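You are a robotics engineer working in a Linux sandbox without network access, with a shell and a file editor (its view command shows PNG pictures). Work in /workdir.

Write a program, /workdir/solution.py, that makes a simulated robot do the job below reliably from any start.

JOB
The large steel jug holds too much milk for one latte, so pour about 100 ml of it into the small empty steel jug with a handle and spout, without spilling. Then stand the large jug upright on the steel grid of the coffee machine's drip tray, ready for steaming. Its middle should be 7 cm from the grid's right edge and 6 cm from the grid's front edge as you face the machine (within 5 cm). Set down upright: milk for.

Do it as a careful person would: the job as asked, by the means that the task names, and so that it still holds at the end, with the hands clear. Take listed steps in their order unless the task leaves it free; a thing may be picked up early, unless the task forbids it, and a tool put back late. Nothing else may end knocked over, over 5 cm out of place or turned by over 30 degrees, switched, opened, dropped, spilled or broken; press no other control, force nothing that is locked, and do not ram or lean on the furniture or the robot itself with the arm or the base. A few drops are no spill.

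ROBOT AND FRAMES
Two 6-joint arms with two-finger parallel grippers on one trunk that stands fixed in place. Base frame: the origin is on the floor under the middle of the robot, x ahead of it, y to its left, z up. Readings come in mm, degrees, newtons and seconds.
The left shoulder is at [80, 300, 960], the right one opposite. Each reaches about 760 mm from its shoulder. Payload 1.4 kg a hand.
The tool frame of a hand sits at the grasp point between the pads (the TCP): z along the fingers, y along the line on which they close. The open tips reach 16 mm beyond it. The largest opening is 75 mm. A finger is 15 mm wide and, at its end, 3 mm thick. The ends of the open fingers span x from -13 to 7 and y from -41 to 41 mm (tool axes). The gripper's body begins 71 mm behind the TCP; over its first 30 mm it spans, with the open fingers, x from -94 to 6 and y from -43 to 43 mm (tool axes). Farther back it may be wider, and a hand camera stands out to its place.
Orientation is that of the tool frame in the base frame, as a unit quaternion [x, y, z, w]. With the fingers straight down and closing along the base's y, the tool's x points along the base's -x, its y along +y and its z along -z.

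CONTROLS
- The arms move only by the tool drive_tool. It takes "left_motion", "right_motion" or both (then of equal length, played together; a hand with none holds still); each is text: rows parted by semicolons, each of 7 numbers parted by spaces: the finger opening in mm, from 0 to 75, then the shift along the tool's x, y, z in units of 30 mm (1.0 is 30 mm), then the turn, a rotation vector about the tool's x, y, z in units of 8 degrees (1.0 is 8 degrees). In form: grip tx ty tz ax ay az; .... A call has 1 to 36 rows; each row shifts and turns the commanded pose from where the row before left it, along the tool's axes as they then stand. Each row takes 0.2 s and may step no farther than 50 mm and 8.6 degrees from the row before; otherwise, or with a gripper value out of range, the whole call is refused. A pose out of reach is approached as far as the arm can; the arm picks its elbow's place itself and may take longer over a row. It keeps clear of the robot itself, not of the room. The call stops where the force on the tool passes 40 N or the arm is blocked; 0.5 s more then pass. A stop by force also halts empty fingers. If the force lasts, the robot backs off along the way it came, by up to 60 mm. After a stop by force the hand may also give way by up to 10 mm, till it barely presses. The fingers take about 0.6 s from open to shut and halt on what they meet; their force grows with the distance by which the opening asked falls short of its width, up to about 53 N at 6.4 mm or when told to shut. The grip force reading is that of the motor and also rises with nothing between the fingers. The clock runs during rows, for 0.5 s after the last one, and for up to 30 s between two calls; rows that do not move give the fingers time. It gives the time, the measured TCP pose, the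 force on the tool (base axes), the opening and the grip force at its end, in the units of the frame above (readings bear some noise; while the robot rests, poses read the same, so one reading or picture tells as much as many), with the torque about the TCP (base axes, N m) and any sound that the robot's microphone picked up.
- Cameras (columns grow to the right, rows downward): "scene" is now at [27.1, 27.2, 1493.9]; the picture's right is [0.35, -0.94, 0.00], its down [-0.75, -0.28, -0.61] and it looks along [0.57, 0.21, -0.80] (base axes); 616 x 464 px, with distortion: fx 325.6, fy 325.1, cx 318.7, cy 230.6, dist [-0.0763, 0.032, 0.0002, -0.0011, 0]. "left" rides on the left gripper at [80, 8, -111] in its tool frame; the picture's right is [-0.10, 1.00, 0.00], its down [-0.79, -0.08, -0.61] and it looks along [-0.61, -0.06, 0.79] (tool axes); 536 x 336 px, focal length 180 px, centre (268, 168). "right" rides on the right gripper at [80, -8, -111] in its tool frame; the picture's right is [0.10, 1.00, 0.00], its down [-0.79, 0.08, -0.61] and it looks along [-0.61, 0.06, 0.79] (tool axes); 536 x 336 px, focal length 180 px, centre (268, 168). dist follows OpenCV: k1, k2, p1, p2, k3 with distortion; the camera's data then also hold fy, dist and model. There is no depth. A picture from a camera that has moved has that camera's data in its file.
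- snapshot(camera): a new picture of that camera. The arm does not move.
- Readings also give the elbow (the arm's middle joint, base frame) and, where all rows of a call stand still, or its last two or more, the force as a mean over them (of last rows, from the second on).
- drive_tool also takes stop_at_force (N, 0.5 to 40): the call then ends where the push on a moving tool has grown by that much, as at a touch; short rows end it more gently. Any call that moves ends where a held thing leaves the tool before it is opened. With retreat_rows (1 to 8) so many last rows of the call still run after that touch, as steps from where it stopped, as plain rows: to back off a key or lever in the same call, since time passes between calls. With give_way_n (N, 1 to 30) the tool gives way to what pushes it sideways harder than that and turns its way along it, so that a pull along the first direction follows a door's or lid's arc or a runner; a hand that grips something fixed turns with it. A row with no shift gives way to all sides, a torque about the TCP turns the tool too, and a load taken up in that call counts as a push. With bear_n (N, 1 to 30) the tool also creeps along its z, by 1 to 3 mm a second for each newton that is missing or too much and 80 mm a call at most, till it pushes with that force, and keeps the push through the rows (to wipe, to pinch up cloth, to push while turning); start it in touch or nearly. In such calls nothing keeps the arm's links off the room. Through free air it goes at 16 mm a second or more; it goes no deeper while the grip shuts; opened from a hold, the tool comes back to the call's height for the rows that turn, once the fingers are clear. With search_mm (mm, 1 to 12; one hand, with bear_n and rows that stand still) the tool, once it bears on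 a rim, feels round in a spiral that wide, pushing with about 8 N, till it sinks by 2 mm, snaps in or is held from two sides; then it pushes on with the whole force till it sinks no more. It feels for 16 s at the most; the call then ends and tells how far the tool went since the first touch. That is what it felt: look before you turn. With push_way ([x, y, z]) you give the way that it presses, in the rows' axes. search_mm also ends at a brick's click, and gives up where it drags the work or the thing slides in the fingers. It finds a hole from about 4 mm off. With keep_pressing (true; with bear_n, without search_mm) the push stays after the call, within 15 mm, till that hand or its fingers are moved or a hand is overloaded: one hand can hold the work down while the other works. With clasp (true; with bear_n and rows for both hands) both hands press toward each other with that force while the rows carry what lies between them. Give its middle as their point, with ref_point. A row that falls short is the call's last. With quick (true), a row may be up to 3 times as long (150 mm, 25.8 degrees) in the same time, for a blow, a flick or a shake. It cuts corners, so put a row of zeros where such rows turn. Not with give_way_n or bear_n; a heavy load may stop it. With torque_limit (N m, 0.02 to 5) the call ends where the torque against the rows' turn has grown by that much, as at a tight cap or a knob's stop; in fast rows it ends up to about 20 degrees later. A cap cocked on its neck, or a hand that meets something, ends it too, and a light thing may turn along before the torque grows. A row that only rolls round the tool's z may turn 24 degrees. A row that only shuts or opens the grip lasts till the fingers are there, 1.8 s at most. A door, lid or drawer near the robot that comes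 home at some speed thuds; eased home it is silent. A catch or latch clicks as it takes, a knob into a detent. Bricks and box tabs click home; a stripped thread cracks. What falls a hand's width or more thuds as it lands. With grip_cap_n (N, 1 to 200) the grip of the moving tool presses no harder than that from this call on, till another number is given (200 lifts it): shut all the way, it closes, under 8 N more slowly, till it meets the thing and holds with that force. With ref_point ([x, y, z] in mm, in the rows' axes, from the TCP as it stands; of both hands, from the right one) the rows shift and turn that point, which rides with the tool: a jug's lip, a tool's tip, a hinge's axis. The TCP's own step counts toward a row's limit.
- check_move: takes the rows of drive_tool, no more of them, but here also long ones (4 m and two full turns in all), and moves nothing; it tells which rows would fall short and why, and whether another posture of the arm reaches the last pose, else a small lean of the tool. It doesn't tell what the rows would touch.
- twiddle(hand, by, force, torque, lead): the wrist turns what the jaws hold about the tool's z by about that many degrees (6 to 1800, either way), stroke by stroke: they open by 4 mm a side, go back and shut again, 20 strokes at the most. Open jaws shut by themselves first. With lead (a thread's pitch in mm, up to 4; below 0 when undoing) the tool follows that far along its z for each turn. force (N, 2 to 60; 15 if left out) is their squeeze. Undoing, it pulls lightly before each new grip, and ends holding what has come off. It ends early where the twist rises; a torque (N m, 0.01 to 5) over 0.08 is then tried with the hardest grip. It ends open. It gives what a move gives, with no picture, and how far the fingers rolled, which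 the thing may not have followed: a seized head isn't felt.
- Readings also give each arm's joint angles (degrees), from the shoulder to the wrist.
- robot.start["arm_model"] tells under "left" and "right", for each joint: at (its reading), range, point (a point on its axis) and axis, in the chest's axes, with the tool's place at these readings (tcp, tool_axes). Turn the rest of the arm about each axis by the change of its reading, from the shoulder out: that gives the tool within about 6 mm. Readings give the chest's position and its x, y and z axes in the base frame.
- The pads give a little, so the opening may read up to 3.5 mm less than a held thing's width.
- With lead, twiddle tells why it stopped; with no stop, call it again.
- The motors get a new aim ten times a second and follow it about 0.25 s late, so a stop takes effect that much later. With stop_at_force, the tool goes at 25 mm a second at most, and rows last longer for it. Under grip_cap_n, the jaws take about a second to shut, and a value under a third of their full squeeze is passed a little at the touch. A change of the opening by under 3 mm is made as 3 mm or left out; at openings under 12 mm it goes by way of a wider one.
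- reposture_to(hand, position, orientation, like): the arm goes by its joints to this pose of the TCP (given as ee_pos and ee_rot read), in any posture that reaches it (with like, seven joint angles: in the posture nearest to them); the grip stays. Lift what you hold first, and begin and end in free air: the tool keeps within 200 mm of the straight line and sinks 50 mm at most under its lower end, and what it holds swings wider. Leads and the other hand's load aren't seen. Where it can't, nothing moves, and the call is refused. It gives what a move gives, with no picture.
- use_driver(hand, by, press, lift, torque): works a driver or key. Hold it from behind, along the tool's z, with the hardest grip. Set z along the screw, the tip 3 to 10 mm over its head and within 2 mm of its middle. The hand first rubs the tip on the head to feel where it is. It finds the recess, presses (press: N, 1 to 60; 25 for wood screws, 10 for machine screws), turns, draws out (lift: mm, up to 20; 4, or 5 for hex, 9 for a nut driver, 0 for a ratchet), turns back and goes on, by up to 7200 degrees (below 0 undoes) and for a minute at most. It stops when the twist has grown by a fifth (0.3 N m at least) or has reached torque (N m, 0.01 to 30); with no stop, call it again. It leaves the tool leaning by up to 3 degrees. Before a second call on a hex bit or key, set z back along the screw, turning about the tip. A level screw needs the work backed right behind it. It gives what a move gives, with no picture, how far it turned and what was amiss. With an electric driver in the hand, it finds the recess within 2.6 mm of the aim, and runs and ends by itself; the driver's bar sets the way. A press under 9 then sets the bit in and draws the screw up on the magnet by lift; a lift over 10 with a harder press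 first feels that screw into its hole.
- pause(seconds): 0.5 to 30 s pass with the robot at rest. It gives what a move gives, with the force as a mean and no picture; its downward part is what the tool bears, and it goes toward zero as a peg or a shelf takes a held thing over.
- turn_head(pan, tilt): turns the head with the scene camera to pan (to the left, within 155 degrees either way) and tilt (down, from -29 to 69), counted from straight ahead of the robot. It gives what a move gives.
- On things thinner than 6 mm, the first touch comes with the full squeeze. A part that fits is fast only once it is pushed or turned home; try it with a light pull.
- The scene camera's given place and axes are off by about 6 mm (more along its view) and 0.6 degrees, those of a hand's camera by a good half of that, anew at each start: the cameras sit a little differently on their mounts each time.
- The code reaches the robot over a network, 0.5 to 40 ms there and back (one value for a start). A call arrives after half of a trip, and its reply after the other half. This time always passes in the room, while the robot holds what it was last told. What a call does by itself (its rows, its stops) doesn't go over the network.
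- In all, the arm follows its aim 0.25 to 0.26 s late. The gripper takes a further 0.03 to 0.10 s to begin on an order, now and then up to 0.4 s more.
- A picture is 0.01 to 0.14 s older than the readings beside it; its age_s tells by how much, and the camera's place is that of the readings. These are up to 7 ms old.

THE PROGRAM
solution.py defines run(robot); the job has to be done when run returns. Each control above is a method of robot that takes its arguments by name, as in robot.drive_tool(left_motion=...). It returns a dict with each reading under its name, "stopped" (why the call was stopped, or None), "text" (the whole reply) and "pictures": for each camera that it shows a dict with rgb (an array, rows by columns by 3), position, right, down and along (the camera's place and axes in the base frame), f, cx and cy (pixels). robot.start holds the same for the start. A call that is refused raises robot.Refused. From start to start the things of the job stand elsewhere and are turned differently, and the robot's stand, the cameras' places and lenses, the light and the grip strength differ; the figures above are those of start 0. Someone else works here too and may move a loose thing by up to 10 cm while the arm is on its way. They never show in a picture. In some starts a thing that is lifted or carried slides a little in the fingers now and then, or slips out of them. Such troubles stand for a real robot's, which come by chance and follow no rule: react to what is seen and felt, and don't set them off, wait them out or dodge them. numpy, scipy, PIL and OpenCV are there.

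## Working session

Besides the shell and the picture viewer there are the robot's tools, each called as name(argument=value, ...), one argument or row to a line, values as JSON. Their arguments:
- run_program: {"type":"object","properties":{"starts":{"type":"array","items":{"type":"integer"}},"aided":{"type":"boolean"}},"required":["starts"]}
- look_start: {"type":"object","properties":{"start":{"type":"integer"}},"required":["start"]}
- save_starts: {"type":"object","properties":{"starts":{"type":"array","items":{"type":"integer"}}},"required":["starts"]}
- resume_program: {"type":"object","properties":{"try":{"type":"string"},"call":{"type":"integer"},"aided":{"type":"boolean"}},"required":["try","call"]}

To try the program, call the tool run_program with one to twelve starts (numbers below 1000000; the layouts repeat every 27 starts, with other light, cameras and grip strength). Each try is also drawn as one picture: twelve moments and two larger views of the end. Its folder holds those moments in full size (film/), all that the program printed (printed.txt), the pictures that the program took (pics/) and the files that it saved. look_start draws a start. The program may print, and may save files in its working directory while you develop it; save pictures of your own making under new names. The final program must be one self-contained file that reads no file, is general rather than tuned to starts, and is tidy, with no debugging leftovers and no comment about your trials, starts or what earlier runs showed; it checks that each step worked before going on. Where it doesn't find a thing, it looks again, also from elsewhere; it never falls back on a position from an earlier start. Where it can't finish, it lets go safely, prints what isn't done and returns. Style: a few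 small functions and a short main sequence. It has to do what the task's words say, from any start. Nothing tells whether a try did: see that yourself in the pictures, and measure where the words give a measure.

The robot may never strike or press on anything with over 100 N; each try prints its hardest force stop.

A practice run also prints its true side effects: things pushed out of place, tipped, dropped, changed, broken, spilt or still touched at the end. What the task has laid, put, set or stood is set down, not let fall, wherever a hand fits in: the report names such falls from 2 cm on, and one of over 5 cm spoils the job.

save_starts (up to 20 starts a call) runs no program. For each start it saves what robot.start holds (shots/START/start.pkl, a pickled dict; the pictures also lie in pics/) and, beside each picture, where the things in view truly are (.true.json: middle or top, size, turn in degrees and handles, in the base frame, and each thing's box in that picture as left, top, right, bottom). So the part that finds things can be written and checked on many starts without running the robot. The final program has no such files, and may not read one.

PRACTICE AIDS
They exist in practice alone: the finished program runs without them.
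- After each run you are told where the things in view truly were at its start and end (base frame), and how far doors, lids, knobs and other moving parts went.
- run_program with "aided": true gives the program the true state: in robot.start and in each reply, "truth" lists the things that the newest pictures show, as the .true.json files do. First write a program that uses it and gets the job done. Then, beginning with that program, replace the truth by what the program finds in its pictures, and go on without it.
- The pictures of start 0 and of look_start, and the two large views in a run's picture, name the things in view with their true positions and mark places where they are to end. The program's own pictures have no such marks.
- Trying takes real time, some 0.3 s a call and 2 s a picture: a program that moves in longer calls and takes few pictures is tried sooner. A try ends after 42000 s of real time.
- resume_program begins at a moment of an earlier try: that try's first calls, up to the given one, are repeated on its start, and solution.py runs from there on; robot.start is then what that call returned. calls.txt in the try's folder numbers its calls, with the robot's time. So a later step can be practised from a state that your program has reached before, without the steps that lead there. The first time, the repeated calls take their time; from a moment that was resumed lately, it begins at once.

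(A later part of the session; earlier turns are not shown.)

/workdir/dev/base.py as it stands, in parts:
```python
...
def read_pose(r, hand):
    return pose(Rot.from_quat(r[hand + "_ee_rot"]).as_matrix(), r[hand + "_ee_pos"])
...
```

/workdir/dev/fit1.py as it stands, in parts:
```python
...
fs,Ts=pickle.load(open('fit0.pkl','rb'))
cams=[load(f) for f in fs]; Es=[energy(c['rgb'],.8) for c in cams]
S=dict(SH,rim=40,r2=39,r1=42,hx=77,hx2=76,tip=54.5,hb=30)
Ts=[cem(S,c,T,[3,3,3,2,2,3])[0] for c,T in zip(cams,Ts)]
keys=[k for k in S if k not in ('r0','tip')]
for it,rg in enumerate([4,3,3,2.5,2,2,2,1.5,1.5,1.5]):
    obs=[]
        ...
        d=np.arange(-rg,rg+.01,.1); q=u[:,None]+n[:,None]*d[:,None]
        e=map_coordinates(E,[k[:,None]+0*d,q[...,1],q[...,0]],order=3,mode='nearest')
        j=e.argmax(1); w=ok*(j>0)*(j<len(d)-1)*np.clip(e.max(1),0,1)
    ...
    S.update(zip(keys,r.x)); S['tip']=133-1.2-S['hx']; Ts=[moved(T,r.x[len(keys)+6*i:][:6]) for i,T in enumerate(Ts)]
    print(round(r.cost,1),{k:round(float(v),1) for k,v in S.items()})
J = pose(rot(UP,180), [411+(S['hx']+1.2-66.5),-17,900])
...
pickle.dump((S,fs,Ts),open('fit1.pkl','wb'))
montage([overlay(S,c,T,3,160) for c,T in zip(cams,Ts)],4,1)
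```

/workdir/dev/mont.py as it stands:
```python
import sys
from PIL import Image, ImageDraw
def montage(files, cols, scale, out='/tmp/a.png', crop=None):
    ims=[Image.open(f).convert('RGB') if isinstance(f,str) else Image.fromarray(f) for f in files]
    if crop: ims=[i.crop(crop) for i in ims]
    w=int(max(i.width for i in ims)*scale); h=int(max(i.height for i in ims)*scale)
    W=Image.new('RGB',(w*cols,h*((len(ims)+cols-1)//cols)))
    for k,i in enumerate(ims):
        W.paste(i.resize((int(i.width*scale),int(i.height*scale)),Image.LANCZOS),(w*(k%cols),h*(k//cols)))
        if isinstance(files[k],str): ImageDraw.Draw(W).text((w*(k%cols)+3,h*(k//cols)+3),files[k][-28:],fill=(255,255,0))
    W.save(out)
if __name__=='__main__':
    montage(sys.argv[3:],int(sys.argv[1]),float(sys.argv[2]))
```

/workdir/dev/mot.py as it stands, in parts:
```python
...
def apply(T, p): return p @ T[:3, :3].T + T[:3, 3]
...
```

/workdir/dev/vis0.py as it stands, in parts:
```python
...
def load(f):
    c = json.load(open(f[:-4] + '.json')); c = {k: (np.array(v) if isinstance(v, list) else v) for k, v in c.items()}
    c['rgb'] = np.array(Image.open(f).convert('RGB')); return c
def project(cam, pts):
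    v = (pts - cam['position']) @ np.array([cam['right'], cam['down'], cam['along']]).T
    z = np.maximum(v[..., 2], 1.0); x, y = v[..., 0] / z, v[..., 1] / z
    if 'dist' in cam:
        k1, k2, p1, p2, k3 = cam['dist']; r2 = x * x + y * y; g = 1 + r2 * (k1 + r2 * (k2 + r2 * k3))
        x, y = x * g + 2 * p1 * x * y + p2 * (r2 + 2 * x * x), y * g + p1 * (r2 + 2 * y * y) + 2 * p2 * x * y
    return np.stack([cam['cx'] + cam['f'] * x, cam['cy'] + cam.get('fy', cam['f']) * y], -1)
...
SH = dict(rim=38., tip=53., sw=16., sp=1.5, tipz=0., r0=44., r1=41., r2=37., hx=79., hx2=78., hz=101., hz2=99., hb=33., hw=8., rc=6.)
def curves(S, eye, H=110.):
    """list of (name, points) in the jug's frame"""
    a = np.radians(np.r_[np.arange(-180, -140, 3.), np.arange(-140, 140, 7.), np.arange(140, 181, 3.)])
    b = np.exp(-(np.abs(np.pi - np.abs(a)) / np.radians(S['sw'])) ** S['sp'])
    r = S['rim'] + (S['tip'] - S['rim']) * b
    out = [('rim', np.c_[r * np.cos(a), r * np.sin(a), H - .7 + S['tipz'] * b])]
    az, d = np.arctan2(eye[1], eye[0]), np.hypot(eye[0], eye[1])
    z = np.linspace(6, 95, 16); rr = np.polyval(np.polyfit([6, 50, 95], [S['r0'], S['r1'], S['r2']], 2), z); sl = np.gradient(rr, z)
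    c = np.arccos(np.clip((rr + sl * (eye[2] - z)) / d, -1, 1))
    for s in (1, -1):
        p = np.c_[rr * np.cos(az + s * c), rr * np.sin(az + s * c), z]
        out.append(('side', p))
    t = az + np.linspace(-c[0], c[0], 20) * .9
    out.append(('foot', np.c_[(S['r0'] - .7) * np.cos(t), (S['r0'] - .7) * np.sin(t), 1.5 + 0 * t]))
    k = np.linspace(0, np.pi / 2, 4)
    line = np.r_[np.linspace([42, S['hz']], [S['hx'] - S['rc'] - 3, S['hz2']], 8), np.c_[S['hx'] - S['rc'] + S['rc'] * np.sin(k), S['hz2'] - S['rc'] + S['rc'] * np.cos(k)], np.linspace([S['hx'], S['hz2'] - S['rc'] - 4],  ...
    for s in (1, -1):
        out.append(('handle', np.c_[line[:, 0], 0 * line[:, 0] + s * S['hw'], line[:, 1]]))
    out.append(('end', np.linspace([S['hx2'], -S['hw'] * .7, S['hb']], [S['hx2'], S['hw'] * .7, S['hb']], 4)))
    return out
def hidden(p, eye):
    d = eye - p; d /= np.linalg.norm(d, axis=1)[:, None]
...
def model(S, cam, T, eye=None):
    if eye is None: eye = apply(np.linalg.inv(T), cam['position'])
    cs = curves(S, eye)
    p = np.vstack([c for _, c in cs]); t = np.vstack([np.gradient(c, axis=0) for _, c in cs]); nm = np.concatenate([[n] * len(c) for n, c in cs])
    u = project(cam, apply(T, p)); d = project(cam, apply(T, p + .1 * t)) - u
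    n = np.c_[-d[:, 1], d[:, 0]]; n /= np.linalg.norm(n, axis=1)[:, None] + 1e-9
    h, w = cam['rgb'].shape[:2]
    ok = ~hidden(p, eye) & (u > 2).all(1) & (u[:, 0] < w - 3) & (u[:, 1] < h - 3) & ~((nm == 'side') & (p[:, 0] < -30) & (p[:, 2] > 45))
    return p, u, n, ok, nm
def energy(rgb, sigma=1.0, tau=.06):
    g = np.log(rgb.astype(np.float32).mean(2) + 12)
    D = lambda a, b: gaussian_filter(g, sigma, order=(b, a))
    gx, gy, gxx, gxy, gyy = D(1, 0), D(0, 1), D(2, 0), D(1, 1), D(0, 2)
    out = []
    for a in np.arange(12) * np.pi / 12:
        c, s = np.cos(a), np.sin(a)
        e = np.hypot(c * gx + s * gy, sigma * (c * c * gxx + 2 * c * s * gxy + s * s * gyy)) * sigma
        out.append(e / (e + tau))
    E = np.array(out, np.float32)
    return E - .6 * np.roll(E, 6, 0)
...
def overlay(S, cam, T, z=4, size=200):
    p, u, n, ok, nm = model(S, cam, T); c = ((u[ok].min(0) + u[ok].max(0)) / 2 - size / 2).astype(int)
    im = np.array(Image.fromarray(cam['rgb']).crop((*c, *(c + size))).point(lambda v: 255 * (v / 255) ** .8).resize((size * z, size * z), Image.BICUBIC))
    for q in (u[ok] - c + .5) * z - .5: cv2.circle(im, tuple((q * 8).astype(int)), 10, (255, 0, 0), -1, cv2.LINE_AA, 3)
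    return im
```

run_program(
  starts=[0,1,2,3,4,5,6,7,8,9,10,11],
  aided=true,
)

```text
start 0: the program ran to its end; ended at 55 s after 29 calls; force stops 0; side effects: none; picture: runs/006_start0/film.png
truly, at the start (base frame, mm): milk jug middle [411.0, -17.0, 955.0], turned -180.0 degrees; small milk jug middle [571.0, 259.0, 945.0], turned 8.0 degrees; brewing spot top [792.0, 122.0, 961.0], turned -90.0 degrees; top coffee cabinet drawer middle [555.0, 100.0, 771.0], slid to 0.0 (shut 0.0, open 475.0)
truly, at the end (base frame, mm): milk jug middle [411.0, -17.0, 955.0], turned -180.0 degrees; small milk jug middle [571.0, 259.0, 945.0], turned 8.0 degrees; brewing spot top [792.0, 122.0, 961.0], turned -90.0 degrees
truly, parts that move: top coffee cabinet drawer slides from 0 (shut) to 475 (open) mm: 0 at the start, 0 to 0 on the way, 0 at the end; grind button slides from 0 (shut) to 2 (open) mm: -0 at the start, -0 to -0 on the way, -0 at the end; power button slides from 0 (shut) to 2 (open) mm: -0 at the start, -0 to -0 on the way, -0 at the end; dose dial turns from 0 (shut) to 60 (open) degrees: 60 at the start, 60 to 60 on the way, 60 at the end; program button slides from 0 (shut) to 2 (open) mm: -0 at the start, -0 to -0 on the way, -0 at the end; one-cup button slides from 0 (shut) to 2 (open) mm: -0 at the start, -0 to -0 on the way, -0 at the end; two-cup button slides from 0 (shut) to 2 (open) mm: -0 at the start, -0 to -0 on the way, -0 at the end; steam wand turns from 0 (shut) to 45 (open) degrees: -0 at the start, -0 to -0 on the way, -0 at the end
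left t 3.4 aim [ 225.  535. 1130.] off [ 1.3  0.2 -4.9] [-0.9  0.9 -0.2] F [1.5, -0.2, -0.8] open 74.9 0.1 None []
right t 6.1 aim [ 225. -535. 1130.] off [ 1.2  2.1 -2.9] [0.8 0.6 0.7] F [0.2, 1.4, -2.8] open 74.9 0.1 None []
left t 10.5 aim [ 400.  300. 1150.] off [-2.1  0.9 -1.4] [-0.1  0.3  0.1] F [-2.2, 1.6, -3.3] open 74.9 0.0 None []
(0, 45, 0, 150, 190) 41.49741396059531 [ 545.  249. 1068.]
left t 12.6 aim [ 545.  249. 1068.] off [-5.4  1.  -0.8] [-0.   0.4 -0.3] F [-3.8, 0.5, -2.6] open 74.9 0.1 None []
(-40, 45, 0, 120, 165) 30.22776301463525 [ 566.  242. 1043.]
left t 15.2 aim [ 566.  242. 1043.] off [-1.6 -1.8  2.3] [ 0.1 -0.2  0.3] F [-6.7, -1.3, -2.7] open 74.9 0.0 None []
(25, 45, 0, 120, 165) 28.825713382752546 [ 577.  257. 1043.]
left t 18.6 aim [ 577.  257. 1043.] off [-3.2  0.7  1. ] [-0.1  0.3 -0.2] F [-4.0, 2.3, -2.2] open 74.9 0.1 None []
(0, 40, 100, 100, 240, 30) 32.189862879819685 [ 531.  210. 1052.]
left t 24.1 aim [ 531.  210. 1052.] off [ 0.8  2.7 -3.4] [0.2 0.6 0.4] F [3.4, -1.1, 1.2] open 74.9 0.0 None []
(0, 40, 100, 60, 240, 30) 30.742968247495796 [ 571.  210. 1052.]
left t 25.5 aim [ 571.  210. 1052.] off [-3.7 -1.4  2.2] [-0.1 -0.3 -0. ] F [-5.1, 0.5, -2.5] open 74.9 0.1 None []
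(0, 40, 100, 30, 240, 30) 29.83510580610934 [ 601.  210. 1052.]
left t 26.9 aim [ 601.  210. 1052.] off [-3.3 -1.6  3. ] [-0.2 -0.4 -0. ] F [-5.4, 2.0, -2.7] open 74.9 0.0 None []
(-30, 40, 100, 60, 240, 30) 4.697853949199725 [ 546.  211. 1052.]
left t 29.1 aim [ 546.  211. 1052.] off [-0.3 -2.3 -4.3] [0.  0.5 0.2] F [1.0, -0.1, -1.5] open 74.9 0.0 None []
left t 34.5 aim [ 400.  200. 1200.] off [ 2.2 -0.7 -3.9] [ 0.2  0.4 -0.2] F [0.7, 0.3, -2.6] open 74.9 0.0 None []
right t 39.4 aim [ 440.  -40. 1160.] off [-3.7 -0.6  5.2] [ 0.2 -0.2  0.4] F [-0.5, -0.9, 1.8] open 0.0 40.4 None []
left t 41.5 aim [ 390.   60. 1160.] off [-0.5  1.4 -1.3] [ 0.1 -0.4  0.7] F [-3.6, 1.8, -5.0] open 74.9 0.0 None []
left t 45.8 aim [ 225.  535. 1130.] off [1.9 2.  0.7] [-0.1  0.  -0.8] F [0.9, 1.7, 0.7] open 74.9 0.0 None []
right t 49.7 aim [ 300.    0. 1300.] off [-0.1  1.5  0.8] [-0.2  0.2  0.1] F [0.7, 1.1, 1.6] open 0.0 40.4 None []
right t 54.5 aim [ 300.    0. 1300.] off [ 1.9  1.2 -2.9] [-0.1  0.6  0.4] F [1.6, -0.4, 0.7] open 0.0 40.3 None []

start 1: the program ran to its end; ended at 7 s after 4 calls; force stops 0; side effects: none; picture: runs/006_start1/film.png
truly, at the start (base frame, mm): milk jug middle [395.0, -182.0, 955.0], turned 144.0 degrees; small milk jug middle [552.0, -58.0, 945.0], turned 18.0 degrees; brewing spot top [792.0, -178.0, 961.0], turned -90.0 degrees; kitchen scale tare button middle [634.0, 515.0, 919.0], slid to -0.0 (shut 0.0, open 2.0); portafilter middle [691.0, 350.0, 930.0], turned -90.0 degrees
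truly, at the end (base frame, mm): milk jug middle [395.0, -182.0, 955.0], turned 144.0 degrees; small milk jug middle [552.0, -58.0, 945.0], turned 18.0 degrees; brewing spot top [792.0, -178.0, 961.0], turned -90.0 degrees
truly, parts that move: kitchen scale tare button slides from 0 (shut) to 2 (open) mm: -0 at the start, -0 to -0 on the way, -0 at the end
left t 3.1 aim [ 225.  535. 1130.] off [ 0.  -1.4 -4.5] [-0.9  0.9  0.2] F [0.0, -1.5, -3.2] open 75.0 0.1 None []
right t 5.9 aim [ 225. -535. 1130.] off [-0.9  0.6 -4.7] [0.7 1.4 0.1] F [1.0, 0.0, -0.8] open 75.0 0.1 None []

start 2: the program ran to its end; ended at 7 s after 4 calls; force stops 0; side effects: none; picture: runs/006_start2/film.png
truly, at the start (base frame, mm): milk jug middle [553.0, 3.0, 955.0], turned -148.0 degrees; small milk jug middle [399.0, 222.0, 945.0], turned -98.0 degrees; brewing spot top [792.0, 122.0, 961.0], turned -90.0 degrees; top coffee cabinet drawer middle [555.0, 100.0, 771.0], slid to 0.0 (shut 0.0, open 475.0)
truly, at the end (base frame, mm): milk jug middle [553.0, 3.0, 955.0], turned -148.0 degrees; small milk jug middle [399.0, 222.0, 945.0], turned -98.0 degrees; brewing spot top [792.0, 122.0, 961.0], turned -90.0 degrees
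truly, parts that move: top coffee cabinet drawer slides from 0 (shut) to 475 (open) mm: 0 at the start, 0 to 0 on the way, 0 at the end
left t 3.1 aim [ 225.  535. 1130.] off [ 0.9 -2.3 -3.9] [-0.5  0.7 -0.5] F [2.1, 0.9, 0.8] open 75.0 0.0 None []
right t 5.9 aim [ 225. -535. 1130.] off [-0.9  0.8 -5.4] [0.8 1.1 0.4] F [0.6, -0.3, -2.3] open 75.0 0.0 None []

start 3: the program ran to its end; ended at 7 s after 4 calls; force stops 0; side effects: none; picture: runs/006_start3/film.png
truly, at the start (base frame, mm): milk jug middle [576.0, -39.0, 955.0], turned 131.0 degrees; small milk jug middle [416.0, 138.0, 945.0], turned -48.0 degrees; brewing spot top [792.0, 122.0, 961.0], turned -90.0 degrees; top coffee cabinet drawer middle [555.0, 100.0, 771.0], slid to 0.0 (shut 0.0, open 475.0)
truly, at the end (base frame, mm): milk jug middle [576.0, -39.0, 955.0], turned 131.0 degrees; small milk jug middle [416.0, 138.0, 945.0], turned -48.0 degrees; brewing spot top [792.0, 122.0, 961.0], turned -90.0 degrees
truly, parts that move: top coffee cabinet drawer slides from 0 (shut) to 475 (open) mm: 0 at the start, 0 to 0 on the way, 0 at the end
left t 3.3 aim [ 225.  535. 1130.] off [ 0.5 -1.7 -5.6] [-1.   1.1 -0.3] F [1.0, 0.4, -2.0] open 74.9 0.0 None []
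right t 6.0 aim [ 225. -535. 1130.] off [ 0.3  0.5 -4.6] [1.1 1.  0.7] F [1.5, 0.3, -1.8] open 74.9 0.1 None []

start 4: the program ran to its end; ended at 7 s after 4 calls; force stops 0; side effects: none; picture: runs/006_start4/film.png
truly, at the start (base frame, mm): milk jug middle [533.0, -11.0, 955.0], turned -137.0 degrees; small milk jug middle [383.0, 248.0, 945.0], turned -159.0 degrees; brewing spot top [792.0, 122.0, 961.0], turned -90.0 degrees; top coffee cabinet drawer middle [555.0, 100.0, 771.0], slid to 0.0 (shut 0.0, open 475.0)
truly, at the end (base frame, mm): milk jug middle [533.0, -11.0, 955.0], turned -137.0 degrees; small milk jug middle [383.0, 248.0, 945.0], turned -159.0 degrees; brewing spot top [792.0, 122.0, 961.0], turned -90.0 degrees
truly, parts that move: top coffee cabinet drawer slides from 0 (shut) to 475 (open) mm: 0 at the start, 0 to 0 on the way, 0 at the end
left t 3.4 aim [ 225.  535. 1130.] off [-1.5 -0.9 -4.2] [-1.   0.9  0.1] F [0.9, -0.3, -2.4] open 74.9 0.0 None []
right t 6.1 aim [ 225. -535. 1130.] off [-1.5 -0.  -3.2] [0.7 0.8 0.3] F [0.6, -1.4, 1.6] open 74.9 0.0 None []

start 5: the program ran to its end; ended at 7 s after 4 calls; force stops 0; side effects: none; picture: runs/006_start5/film.png
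truly, at the start (base frame, mm): milk jug middle [608.0, 108.0, 955.0], turned 84.0 degrees; small milk jug middle [392.0, 268.0, 945.0], turned 96.0 degrees; brewing spot top [792.0, 122.0, 961.0], turned -90.0 degrees; top coffee cabinet drawer middle [555.0, 100.0, 771.0], slid to 0.0 (shut 0.0, open 475.0)
truly, at the end (base frame, mm): milk jug middle [608.0, 108.0, 955.0], turned 84.0 degrees; small milk jug middle [392.0, 268.0, 945.0], turned 96.0 degrees; brewing spot top [792.0, 122.0, 961.0], turned -90.0 degrees
truly, parts that move: top coffee cabinet drawer slides from 0 (shut) to 475 (open) mm: 0 at the start, 0 to 0 on the way, 0 at the end
left t 3.3 aim [ 225.  535. 1130.] off [-2.3 -2.2 -5.3] [-0.9  1.  -0. ] F [0.4, -0.6, -2.6] open 74.9 0.1 None []
right t 6.1 aim [ 225. -535. 1130.] off [ 0.4  1.1 -4.4] [1.1 0.8 0.9] F [-0.3, 0.5, -2.3] open 74.9 0.2 None []

start 6: the program ran to its end; ended at 7 s after 4 calls; force stops 0; side effects: none; picture: runs/006_start6/film.png
truly, at the start (base frame, mm): milk jug middle [564.0, -62.0, 955.0], turned 109.0 degrees; small milk jug middle [598.0, 289.0, 945.0], turned -179.0 degrees; brewing spot top [792.0, 122.0, 961.0], turned -90.0 degrees; top coffee cabinet drawer middle [555.0, 100.0, 771.0], slid to 0.0 (shut 0.0, open 475.0)
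truly, at the end (base frame, mm): milk jug middle [564.0, -62.0, 955.0], turned 109.0 degrees; small milk jug middle [598.0, 289.0, 945.0], turned -179.0 degrees; brewing spot top [792.0, 122.0, 961.0], turned -90.0 degrees
truly, parts that move: top coffee cabinet drawer slides from 0 (shut) to 475 (open) mm: 0 at the start, 0 to 0 on the way, 0 at the end
left t 3.4 aim [ 225.  535. 1130.] off [ 0.7 -2.8 -6.3] [-1.   1.  -0.3] F [1.2, 0.1, -1.1] open 74.9 0.0 None []
right t 6.1 aim [ 225. -535. 1130.] off [ 0.   2.2 -5.2] [0.7 1.1 0.7] F [0.1, 0.2, -1.7] open 74.9 0.0 None []

start 7: the program ran to its end; ended at 7 s after 4 calls; force stops 0; side effects: none; picture: runs/006_start7/film.png
truly, at the start (base frame, mm): milk jug middle [464.0, -48.0, 955.0], turned -141.0 degrees; small milk jug middle [478.0, 305.0, 945.0], turned 135.0 degrees; brewing spot top [792.0, 122.0, 961.0], turned -90.0 degrees; top coffee cabinet drawer middle [555.0, 100.0, 771.0], slid to 0.0 (shut 0.0, open 475.0)
truly, at the end (base frame, mm): milk jug middle [464.0, -48.0, 955.0], turned -141.0 degrees; small milk jug middle [478.0, 305.0, 945.0], turned 135.0 degrees; brewing spot top [792.0, 122.0, 961.0], turned -90.0 degrees
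truly, parts that move: top coffee cabinet drawer slides from 0 (shut) to 475 (open) mm: 0 at the start, 0 to 0 on the way, 0 at the end
left t 3.1 aim [ 225.  535. 1130.] off [-0.8 -0.1 -5.3] [-0.9  0.9  0.1] F [-0.2, -2.1, -3.7] open 75.0 0.1 None []
right t 5.8 aim [ 225. -535. 1130.] off [ 0.7  1.3 -5.2] [0.8 0.8 0.4] F [-0.5, 0.7, -2.6] open 75.0 0.0 None []

start 8: the program ran to its end; ended at 7 s after 4 calls; force stops 0; side effects: none; picture: runs/006_start8/film.png
truly, at the start (base frame, mm): milk jug middle [494.0, -53.0, 955.0], turned -124.0 degrees; small milk jug middle [545.0, 187.0, 945.0], turned 112.0 degrees; brewing spot top [792.0, 72.0, 961.0], turned -90.0 degrees; top coffee cabinet drawer middle [555.0, 50.0, 771.0], slid to 0.0 (shut 0.0, open 475.0); tumbler middle [735.0, 360.0, 946.0], turned -90.0 degrees
truly, at the end (base frame, mm): milk jug middle [494.0, -53.0, 955.0], turned -124.0 degrees; small milk jug middle [545.0, 187.0, 945.0], turned 112.0 degrees; brewing spot top [792.0, 72.0, 961.0], turned -90.0 degrees
truly, parts that move: top coffee cabinet drawer slides from 0 (shut) to 475 (open) mm: 0 at the start, 0 to 0 on the way, 0 at the end
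left t 3.1 aim [ 225.  535. 1130.] off [ 1.8 -2.  -4.5] [-0.9  0.7 -0.5] F [0.9, -0.9, -0.5] open 75.1 0.0 None []
right t 5.9 aim [ 225. -535. 1130.] off [-2.4  0.6 -6.8] [0.7 0.9 0.1] F [-0.9, 0.6, -1.7] open 75.1 0.0 None []

start 9: the program ran to its end; ended at 7 s after 4 calls; force stops 0; side effects: none; picture: runs/006_start9/film.png
truly, at the start (base frame, mm): milk jug middle [525.0, -37.0, 955.0], turned -20.0 degrees; small milk jug middle [560.0, 351.0, 945.0], turned -125.0 degrees; brewing spot top [792.0, 122.0, 961.0], turned -90.0 degrees; top coffee cabinet drawer middle [555.0, 100.0, 771.0], slid to 0.0 (shut 0.0, open 475.0)
truly, at the end (base frame, mm): milk jug middle [525.0, -37.0, 955.0], turned -20.0 degrees; small milk jug middle [560.0, 351.0, 945.0], turned -125.0 degrees; brewing spot top [792.0, 122.0, 961.0], turned -90.0 degrees
truly, parts that move: top coffee cabinet drawer slides from 0 (shut) to 475 (open) mm: 0 at the start, 0 to 0 on the way, 0 at the end
left t 3.1 aim [ 225.  535. 1130.] off [ 3.1 -0.7 -2.8] [-0.7  0.8 -0.4] F [0.3, -0.7, -1.4] open 75.0 0.0 None []
right t 5.9 aim [ 225. -535. 1130.] off [ 1.5  2.1 -4. ] [0.6 0.7 0.7] F [0.4, -1.2, -0.9] open 75.0 0.0 None []

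start 10: the program ran to its end; ended at 7 s after 4 calls; force stops 0; side effects: none; picture: runs/006_start10/film.png
truly, at the start (base frame, mm): milk jug middle [484.0, 56.0, 955.0], turned 165.0 degrees; small milk jug middle [429.0, 294.0, 945.0], turned -79.0 degrees; brewing spot top [792.0, 122.0, 961.0], turned -90.0 degrees; top coffee cabinet drawer middle [555.0, 100.0, 771.0], slid to 0.0 (shut 0.0, open 475.0)
truly, at the end (base frame, mm): milk jug middle [484.0, 56.0, 955.0], turned 165.0 degrees; small milk jug middle [429.0, 294.0, 945.0], turned -79.0 degrees; brewing spot top [792.0, 122.0, 961.0], turned -90.0 degrees
truly, parts that move: top coffee cabinet drawer slides from 0 (shut) to 475 (open) mm: 0 at the start, 0 to 0 on the way, 0 at the end
left t 3.4 aim [ 225.  535. 1130.] off [-1.1 -0.3 -4.7] [-0.9  0.8  0.3] F [1.1, 0.1, -1.3] open 75.0 0.0 None []
right t 6.1 aim [ 225. -535. 1130.] off [ 0.   1.4 -3.6] [0.8 0.8 0.3] F [-0.1, -0.5, -0.8] open 75.0 0.1 None []

start 11: the program ran to its end; ended at 7 s after 4 calls; force stops 0; side effects: none; picture: runs/006_start11/film.png
truly, at the start (base frame, mm): milk jug middle [463.0, -100.0, 955.0], turned -46.0 degrees; small milk jug middle [500.0, 172.0, 945.0], turned 152.0 degrees; brewing spot top [792.0, 72.0, 961.0], turned -90.0 degrees; top coffee cabinet drawer middle [555.0, 50.0, 771.0], slid to 0.0 (shut 0.0, open 475.0); tumbler middle [735.0, 360.0, 946.0], turned -90.0 degrees
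truly, at the end (base frame, mm): milk jug middle [463.0, -100.0, 955.0], turned -46.0 degrees; small milk jug middle [500.0, 172.0, 945.0], turned 152.0 degrees; brewing spot top [792.0, 72.0, 961.0], turned -90.0 degrees
truly, parts that move: top coffee cabinet drawer slides from 0 (shut) to 475 (open) mm: 0 at the start, 0 to 0 on the way, 0 at the end
left t 3.4 aim [ 225.  535. 1130.] off [ 0.   0.9 -4. ] [-0.8  0.8 -0. ] F [1.4, -0.1, -0.3] open 75.0 0.0 None []
right t 6.1 aim [ 225. -535. 1130.] off [-0.1  1.7 -4.4] [0.9 0.4 0.6] F [1.4, 0.6, -1.3] open 75.0 0.1 None []
```

```bash
cd /workdir; ls runs/006_start0/pics/*.png | tr '\n' ' '; python3 dev/mont.py 3 1.1 $(ls runs/006_start0/pics/*.png | grep -v 000_)
```

```text
runs/006_start0/pics/000_left.png runs/006_start0/pics/000_right.png runs/006_start0/pics/000_scene.png runs/006_start0/pics/005_scene.png runs/006_start0/pics/009_left.png runs/006_start0/pics/011_left.png runs/006_start0/pics/014_left.png runs/006_start0/pics/017_left.png runs/006_start0/pics/019_left.png runs/006_start0/pics/021_left.png runs/006_start0/pics/023_left.png runs/006_start0/pics/029_left.png runs/006_start0/pics/030_scene.png runs/006_start0/pics/034_scene.png runs/006_start0/pics/036_scene.png 
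```

View /tmp/a.png

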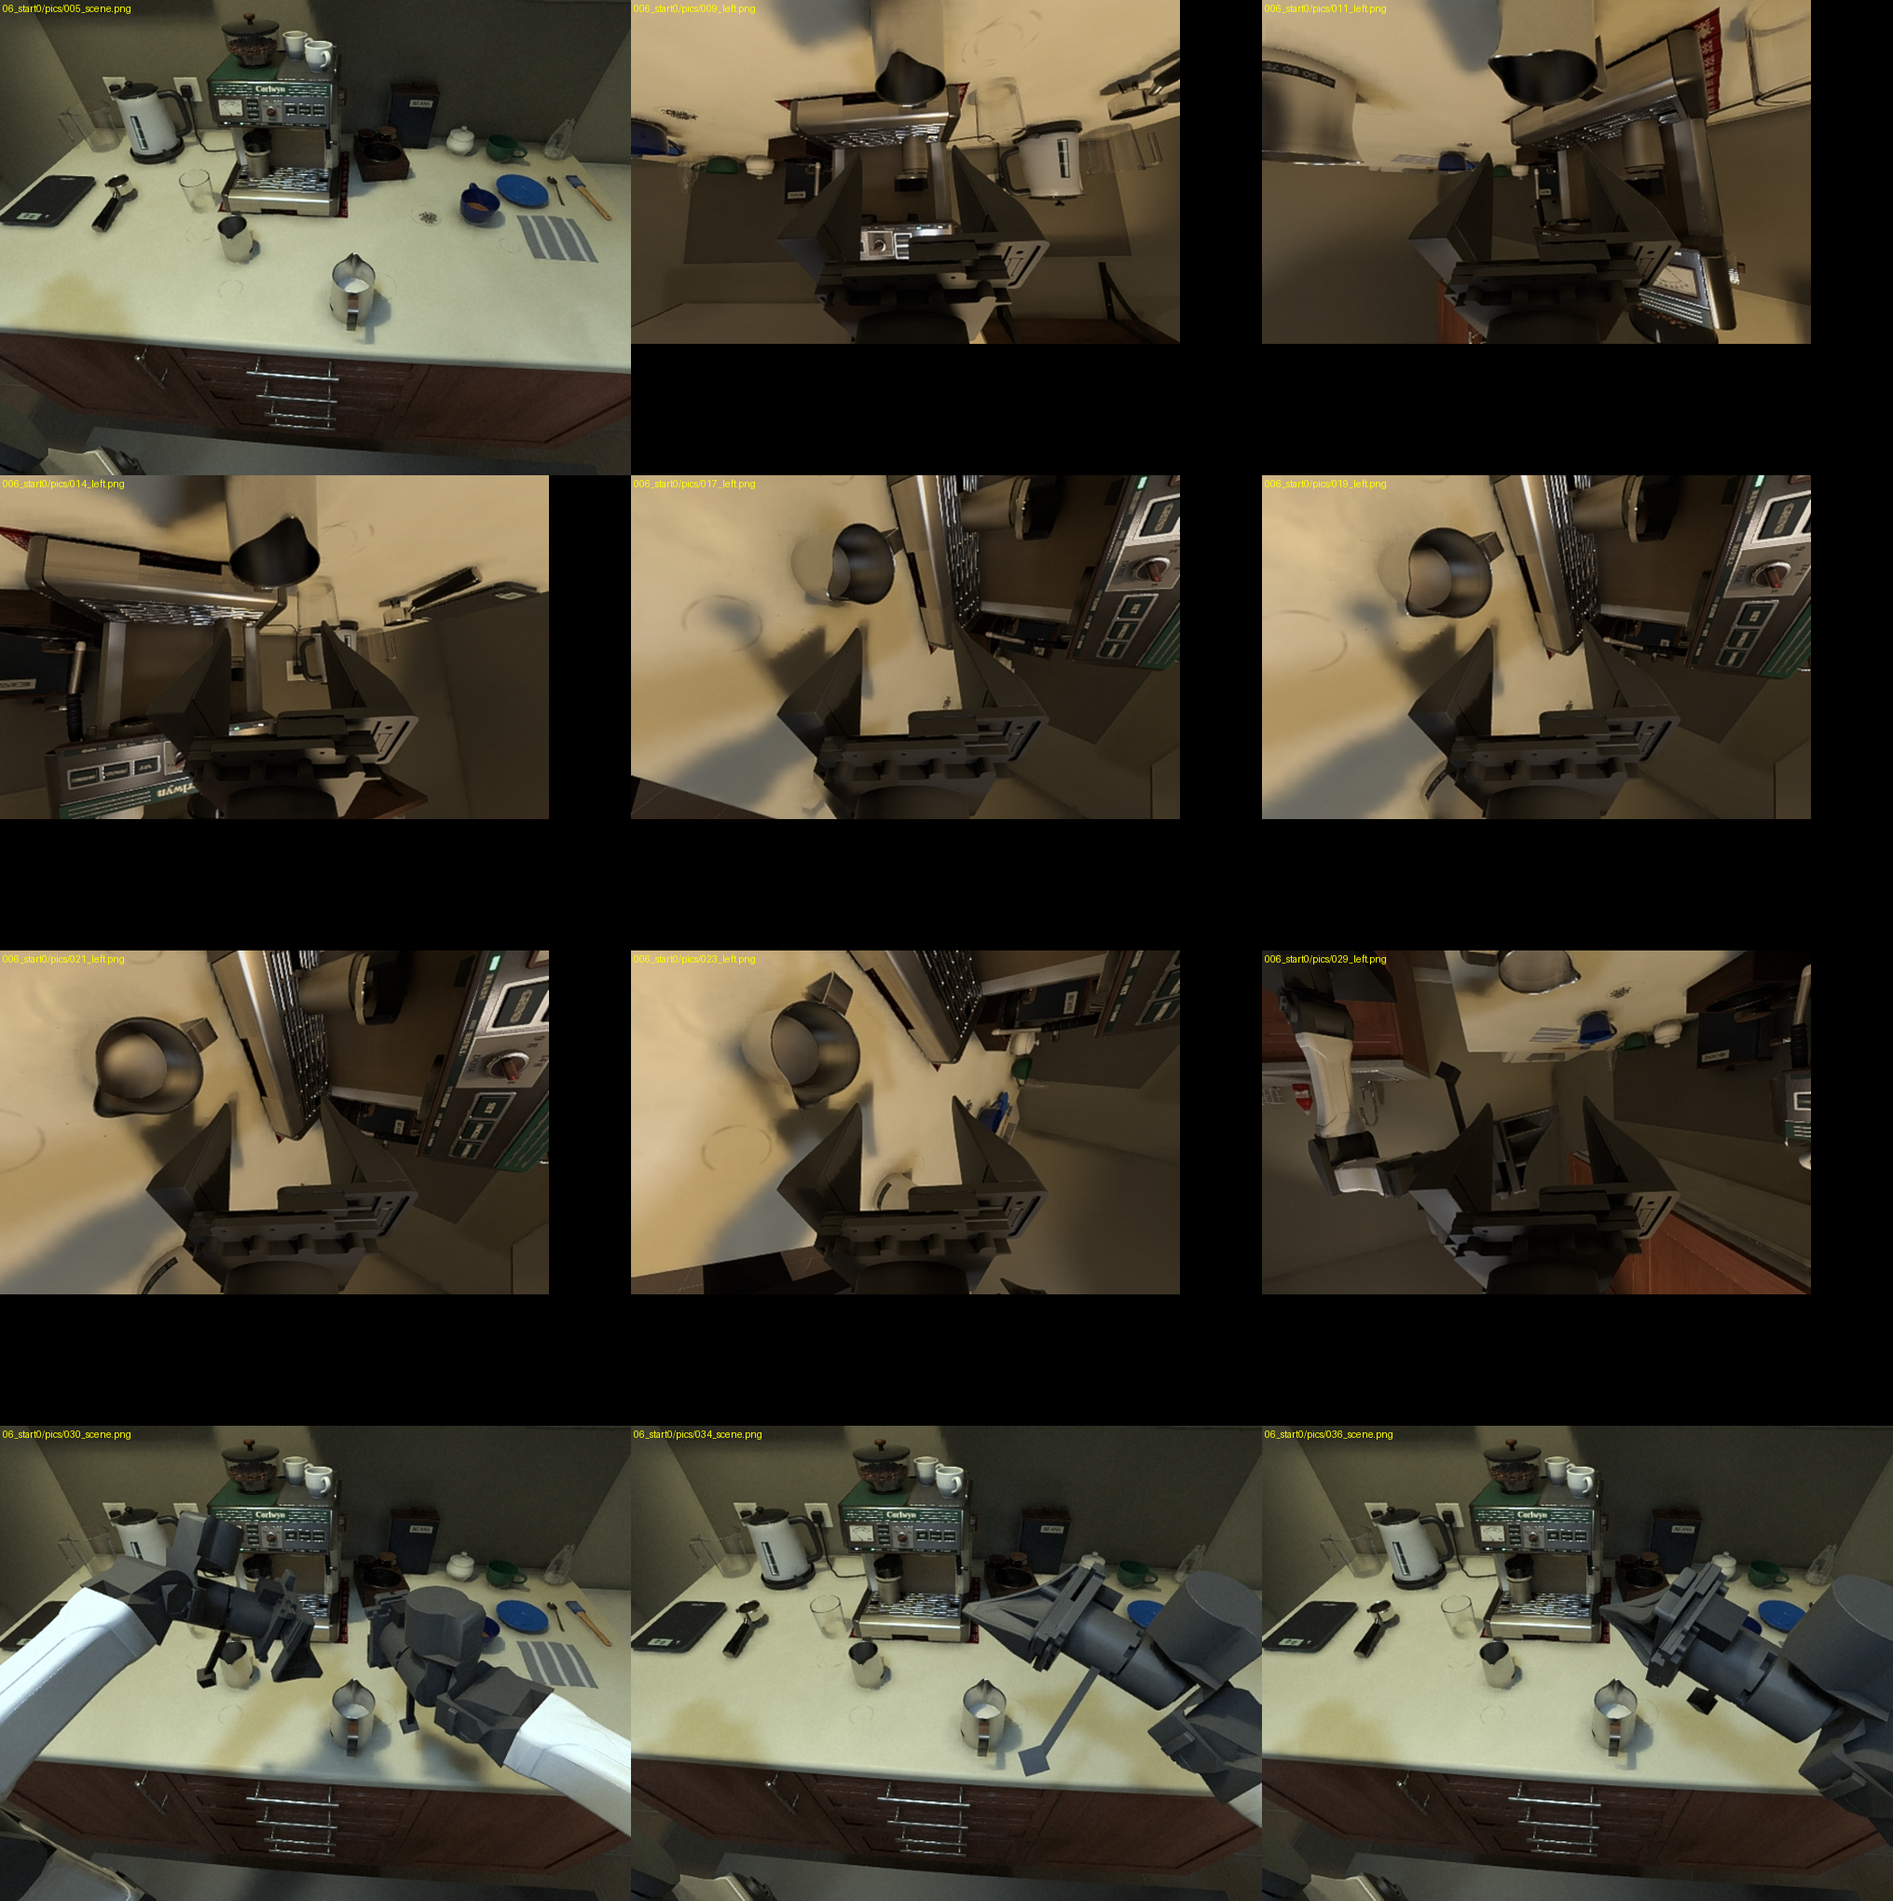

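```bash
cd /workdir/dev && cat > an2.py <<'EOF'
from vis0 import *
from mot import *
from mont import montage
L=[e for e in pickle.load(open('../runs/006_start0/log.pkl','rb')) if 'aim' in e]
def rect(cam,T,y,x0,x1,z0,z1,s=4,ax=0):
    X,Z=np.meshgrid(np.arange(x0,x1,1/s),np.arange(z0,z1,1/s),indexing='ij')
    P=np.stack([X,0*X+y,Z],-1) if ax==0 else np.stack([0*X+y,X,Z],-1)
    uv=project(cam,apply(T,P)).astype(np.float32)
    im=cv2.remap(cam['rgb'],uv[...,0],uv[...,1],cv2.INTER_CUBIC); im=(255*(im/255.)**.55).astype(np.uint8)
    for x in range(x0,x1,10):
        cv2.putText(im,str(x),(0,(x-x0)*s),0,.4,(255,0,0))
        for z in range(z0,z1,10): cv2.circle(im,((z-z0)*s,(x-x0)*s),1 if x and z else 2,(255,0,0),-1)
    for z in range(z0,z1,20): cv2.putText(im,str(z),((z-z0)*s-10,12),0,.4,(255,0,0))
    return im
c=load('../runs/006_start0/pics/034_scene.png'); T=read_pose(L[-2]['r'],'right'); print(apply(np.linalg.inv(T),c['position']))
a=rect(c,T,0,-120,120,-200,40)
c=load('../runs/006_start0/pics/017_left.png'); T=read_pose(L[6]['r'],'left');print(apply(np.linalg.inv(T),c['position']))
b=rect(c,T,-37.5,-120,40,-100,40,6)
montage([a,b],2,1)
EOF
python3 an2.py
```

```text
[139.60741769 287.0298582  -88.51152144]
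[  79.67567996    7.51580995 -111.08505131]
```

View /tmp/a.png

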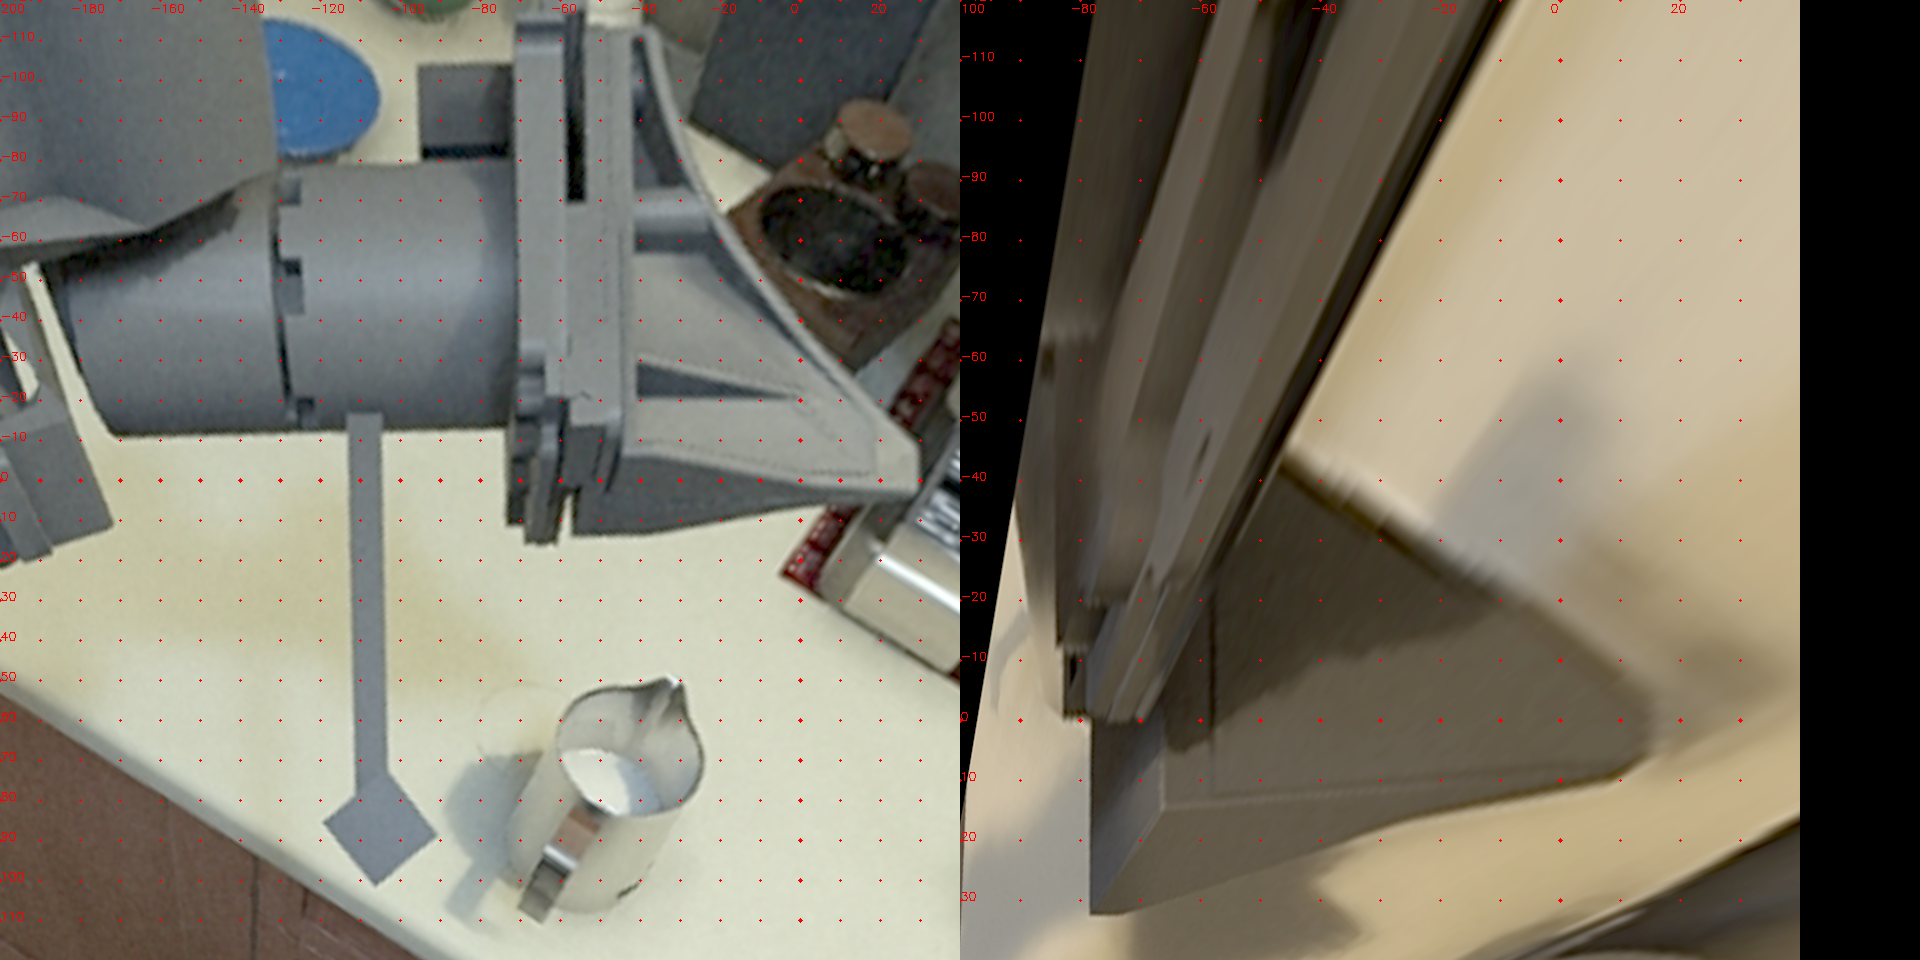

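```bash
cd /workdir/dev && python3 - <<'EOF'
s=open('vis0.py').read()
s=s.replace("    return out\ndef hidden","""    t = np.radians(np.linspace(S['la0'], S['la1'], 14))
    for zz in (S['lz0'], S['lz1']): out.append(('label', np.c_[(S['r0'] - .2) * np.cos(t), (S['r0'] - .2) * np.sin(t), zz + 0 * t]))
    for tt in (t[0], t[-1]): out.append(('label', np.c_[[(S['r0'] - .2) * np.cos(tt)] * 3, [(S['r0'] - .2) * np.sin(tt)] * 3, np.linspace(S['lz0'] + 2, S['lz1'] - 2, 3)]))
    return out
def hidden""")
s=s.replace("rc=6.)","rc=7., la0=-125., la1=-60., lz0=14., lz1=23., rz=109.)").replace("H - .7 + S['tipz'] * b","S['rz'] + (109.3 - S['rz']) * b")
s=s.replace("def energy(rgb, sigma=1.0, tau=.06):","def energy(rgb, sigma=1.0, tau=.06, w1=1, w2=1):").replace("np.hypot(c * gx + s * gy, sigma *","np.hypot(w1 * (c * gx + s * gy), w2 * sigma *")
s=s.replace("    return p, u, n, ok, nm","    ok &= ~((nm == 'label') & (((eye - p)[:, :2] * p[:, :2]).sum(1) < .25 * 44 * np.linalg.norm(eye - p, axis=1)))\n    return p, u, n, ok, nm")
open('vis0.py','w').write(s)
s=open('fit1.py').read()
s=s.replace("S=dict(SH,rim=40,r2=39,r1=42,hx=77,hx2=76,tip=54.5,hb=30)","S=dict(SH,rim=40.5,r2=39.5,r1=42.5,hx=78,hx2=74,tip=53.8,hb=30,sw=16.5,sp=2.5,hw=9)")
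s=s.replace("Es=[energy(c['rgb'],.8) for c in cams]","Es=[(energy(c['rgb'],.7,w2=0),energy(c['rgb'],1.1,w1=.3)) for c in cams]")
s=s.replace("e=map_coordinates(E,[k[:,None]+0*d,q[...,1],q[...,0]],order=3,mode='nearest')","e=[map_coordinates(F,[k[:,None]+0*d,q[...,1],q[...,0]],order=1,mode='nearest') for F in E]; e=np.where((nm=='rim')[:,None],e[1],e[0])")
s=s.replace("[4,3,3,2.5,2,2,2,1.5,1.5,1.5]","[5,4,3,3,2.5,2,2,2,1.5,1.5,1.5,1.5]").replace("('r0','tip')","('r0','tip','tipz')")
s=s.replace("    print(round(r.cost,1)","    if it>9: print(round(r.cost,1)").replace("montage([overlay(S,c,T,3,160) for c,T in zip(cams,Ts)],4,1)","montage([overlay(S,cams[i],Ts[i],3,190) for i in (0,2,5,7,8,10)],3,1)")
open('fit1.py','w').write(s)
EOF
python3 fit1.py
```

```text
45.6 {'rim': 41.2, 'tip': 55.7, 'sw': 17.4, 'sp': 3.0, 'tipz': 0.0, 'r0': 44.0, 'r1': 41.3, 'r2': 39.4, 'hx': 76.1, 'hx2': 72.4, 'hz': 97.1, 'hz2': 96.4, 'hb': 26.8, 'hw': 8.9, 'rc': 8.6, 'la0': -130.0, 'la1': -57.5, 'lz0': 15.0, 'lz1': 25.9, 'rz': 105.2}
44.3 {'rim': 41.2, 'tip': 55.7, 'sw': 17.4, 'sp': 3.0, 'tipz': 0.0, 'r0': 44.0, 'r1': 41.3, 'r2': 39.3, 'hx': 76.1, 'hx2': 72.4, 'hz': 97.1, 'hz2': 96.4, 'hb': 26.9, 'hw': 8.9, 'rc': 8.5, 'la0': -127.6, 'la1': -57.5, 'lz0': 15.0, 'lz1': 26.1, 'rz': 105.2}
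[ 5.2 -7.3  2.8] [2.2 0.5 2.4]
[ 6.5 -4.4  5.4] [ 0.1 -1.1  2.2]
[ 6.6 -6.   4.9] [1.7 0.8 0.2]
[ 7.3 -5.5  5.4] [0.8 1.2 0.2]
[ 7.9 -4.   5.3] [ 2.1  1.6 -0.4]
[6.9 0.5 1. ] [ 1.3  0.2 -8.3]
[10.6 -0.6  5.1] [ 0.3 -1.1 -5. ]
[ 6.4  3.  -4.1] [4.1 0.9 3.5]
[ 7.3  1.1 -0.6] [3.5 0.4 5.1]
[ 5.1 -0.2 -0.9] [2.1 0.9 2.2]
[-2.9 -2.2  7.7] [0.2 3.8 0.6]
[-5.1 -3.9  6.7] [-0.1  3.1  1.2]
```

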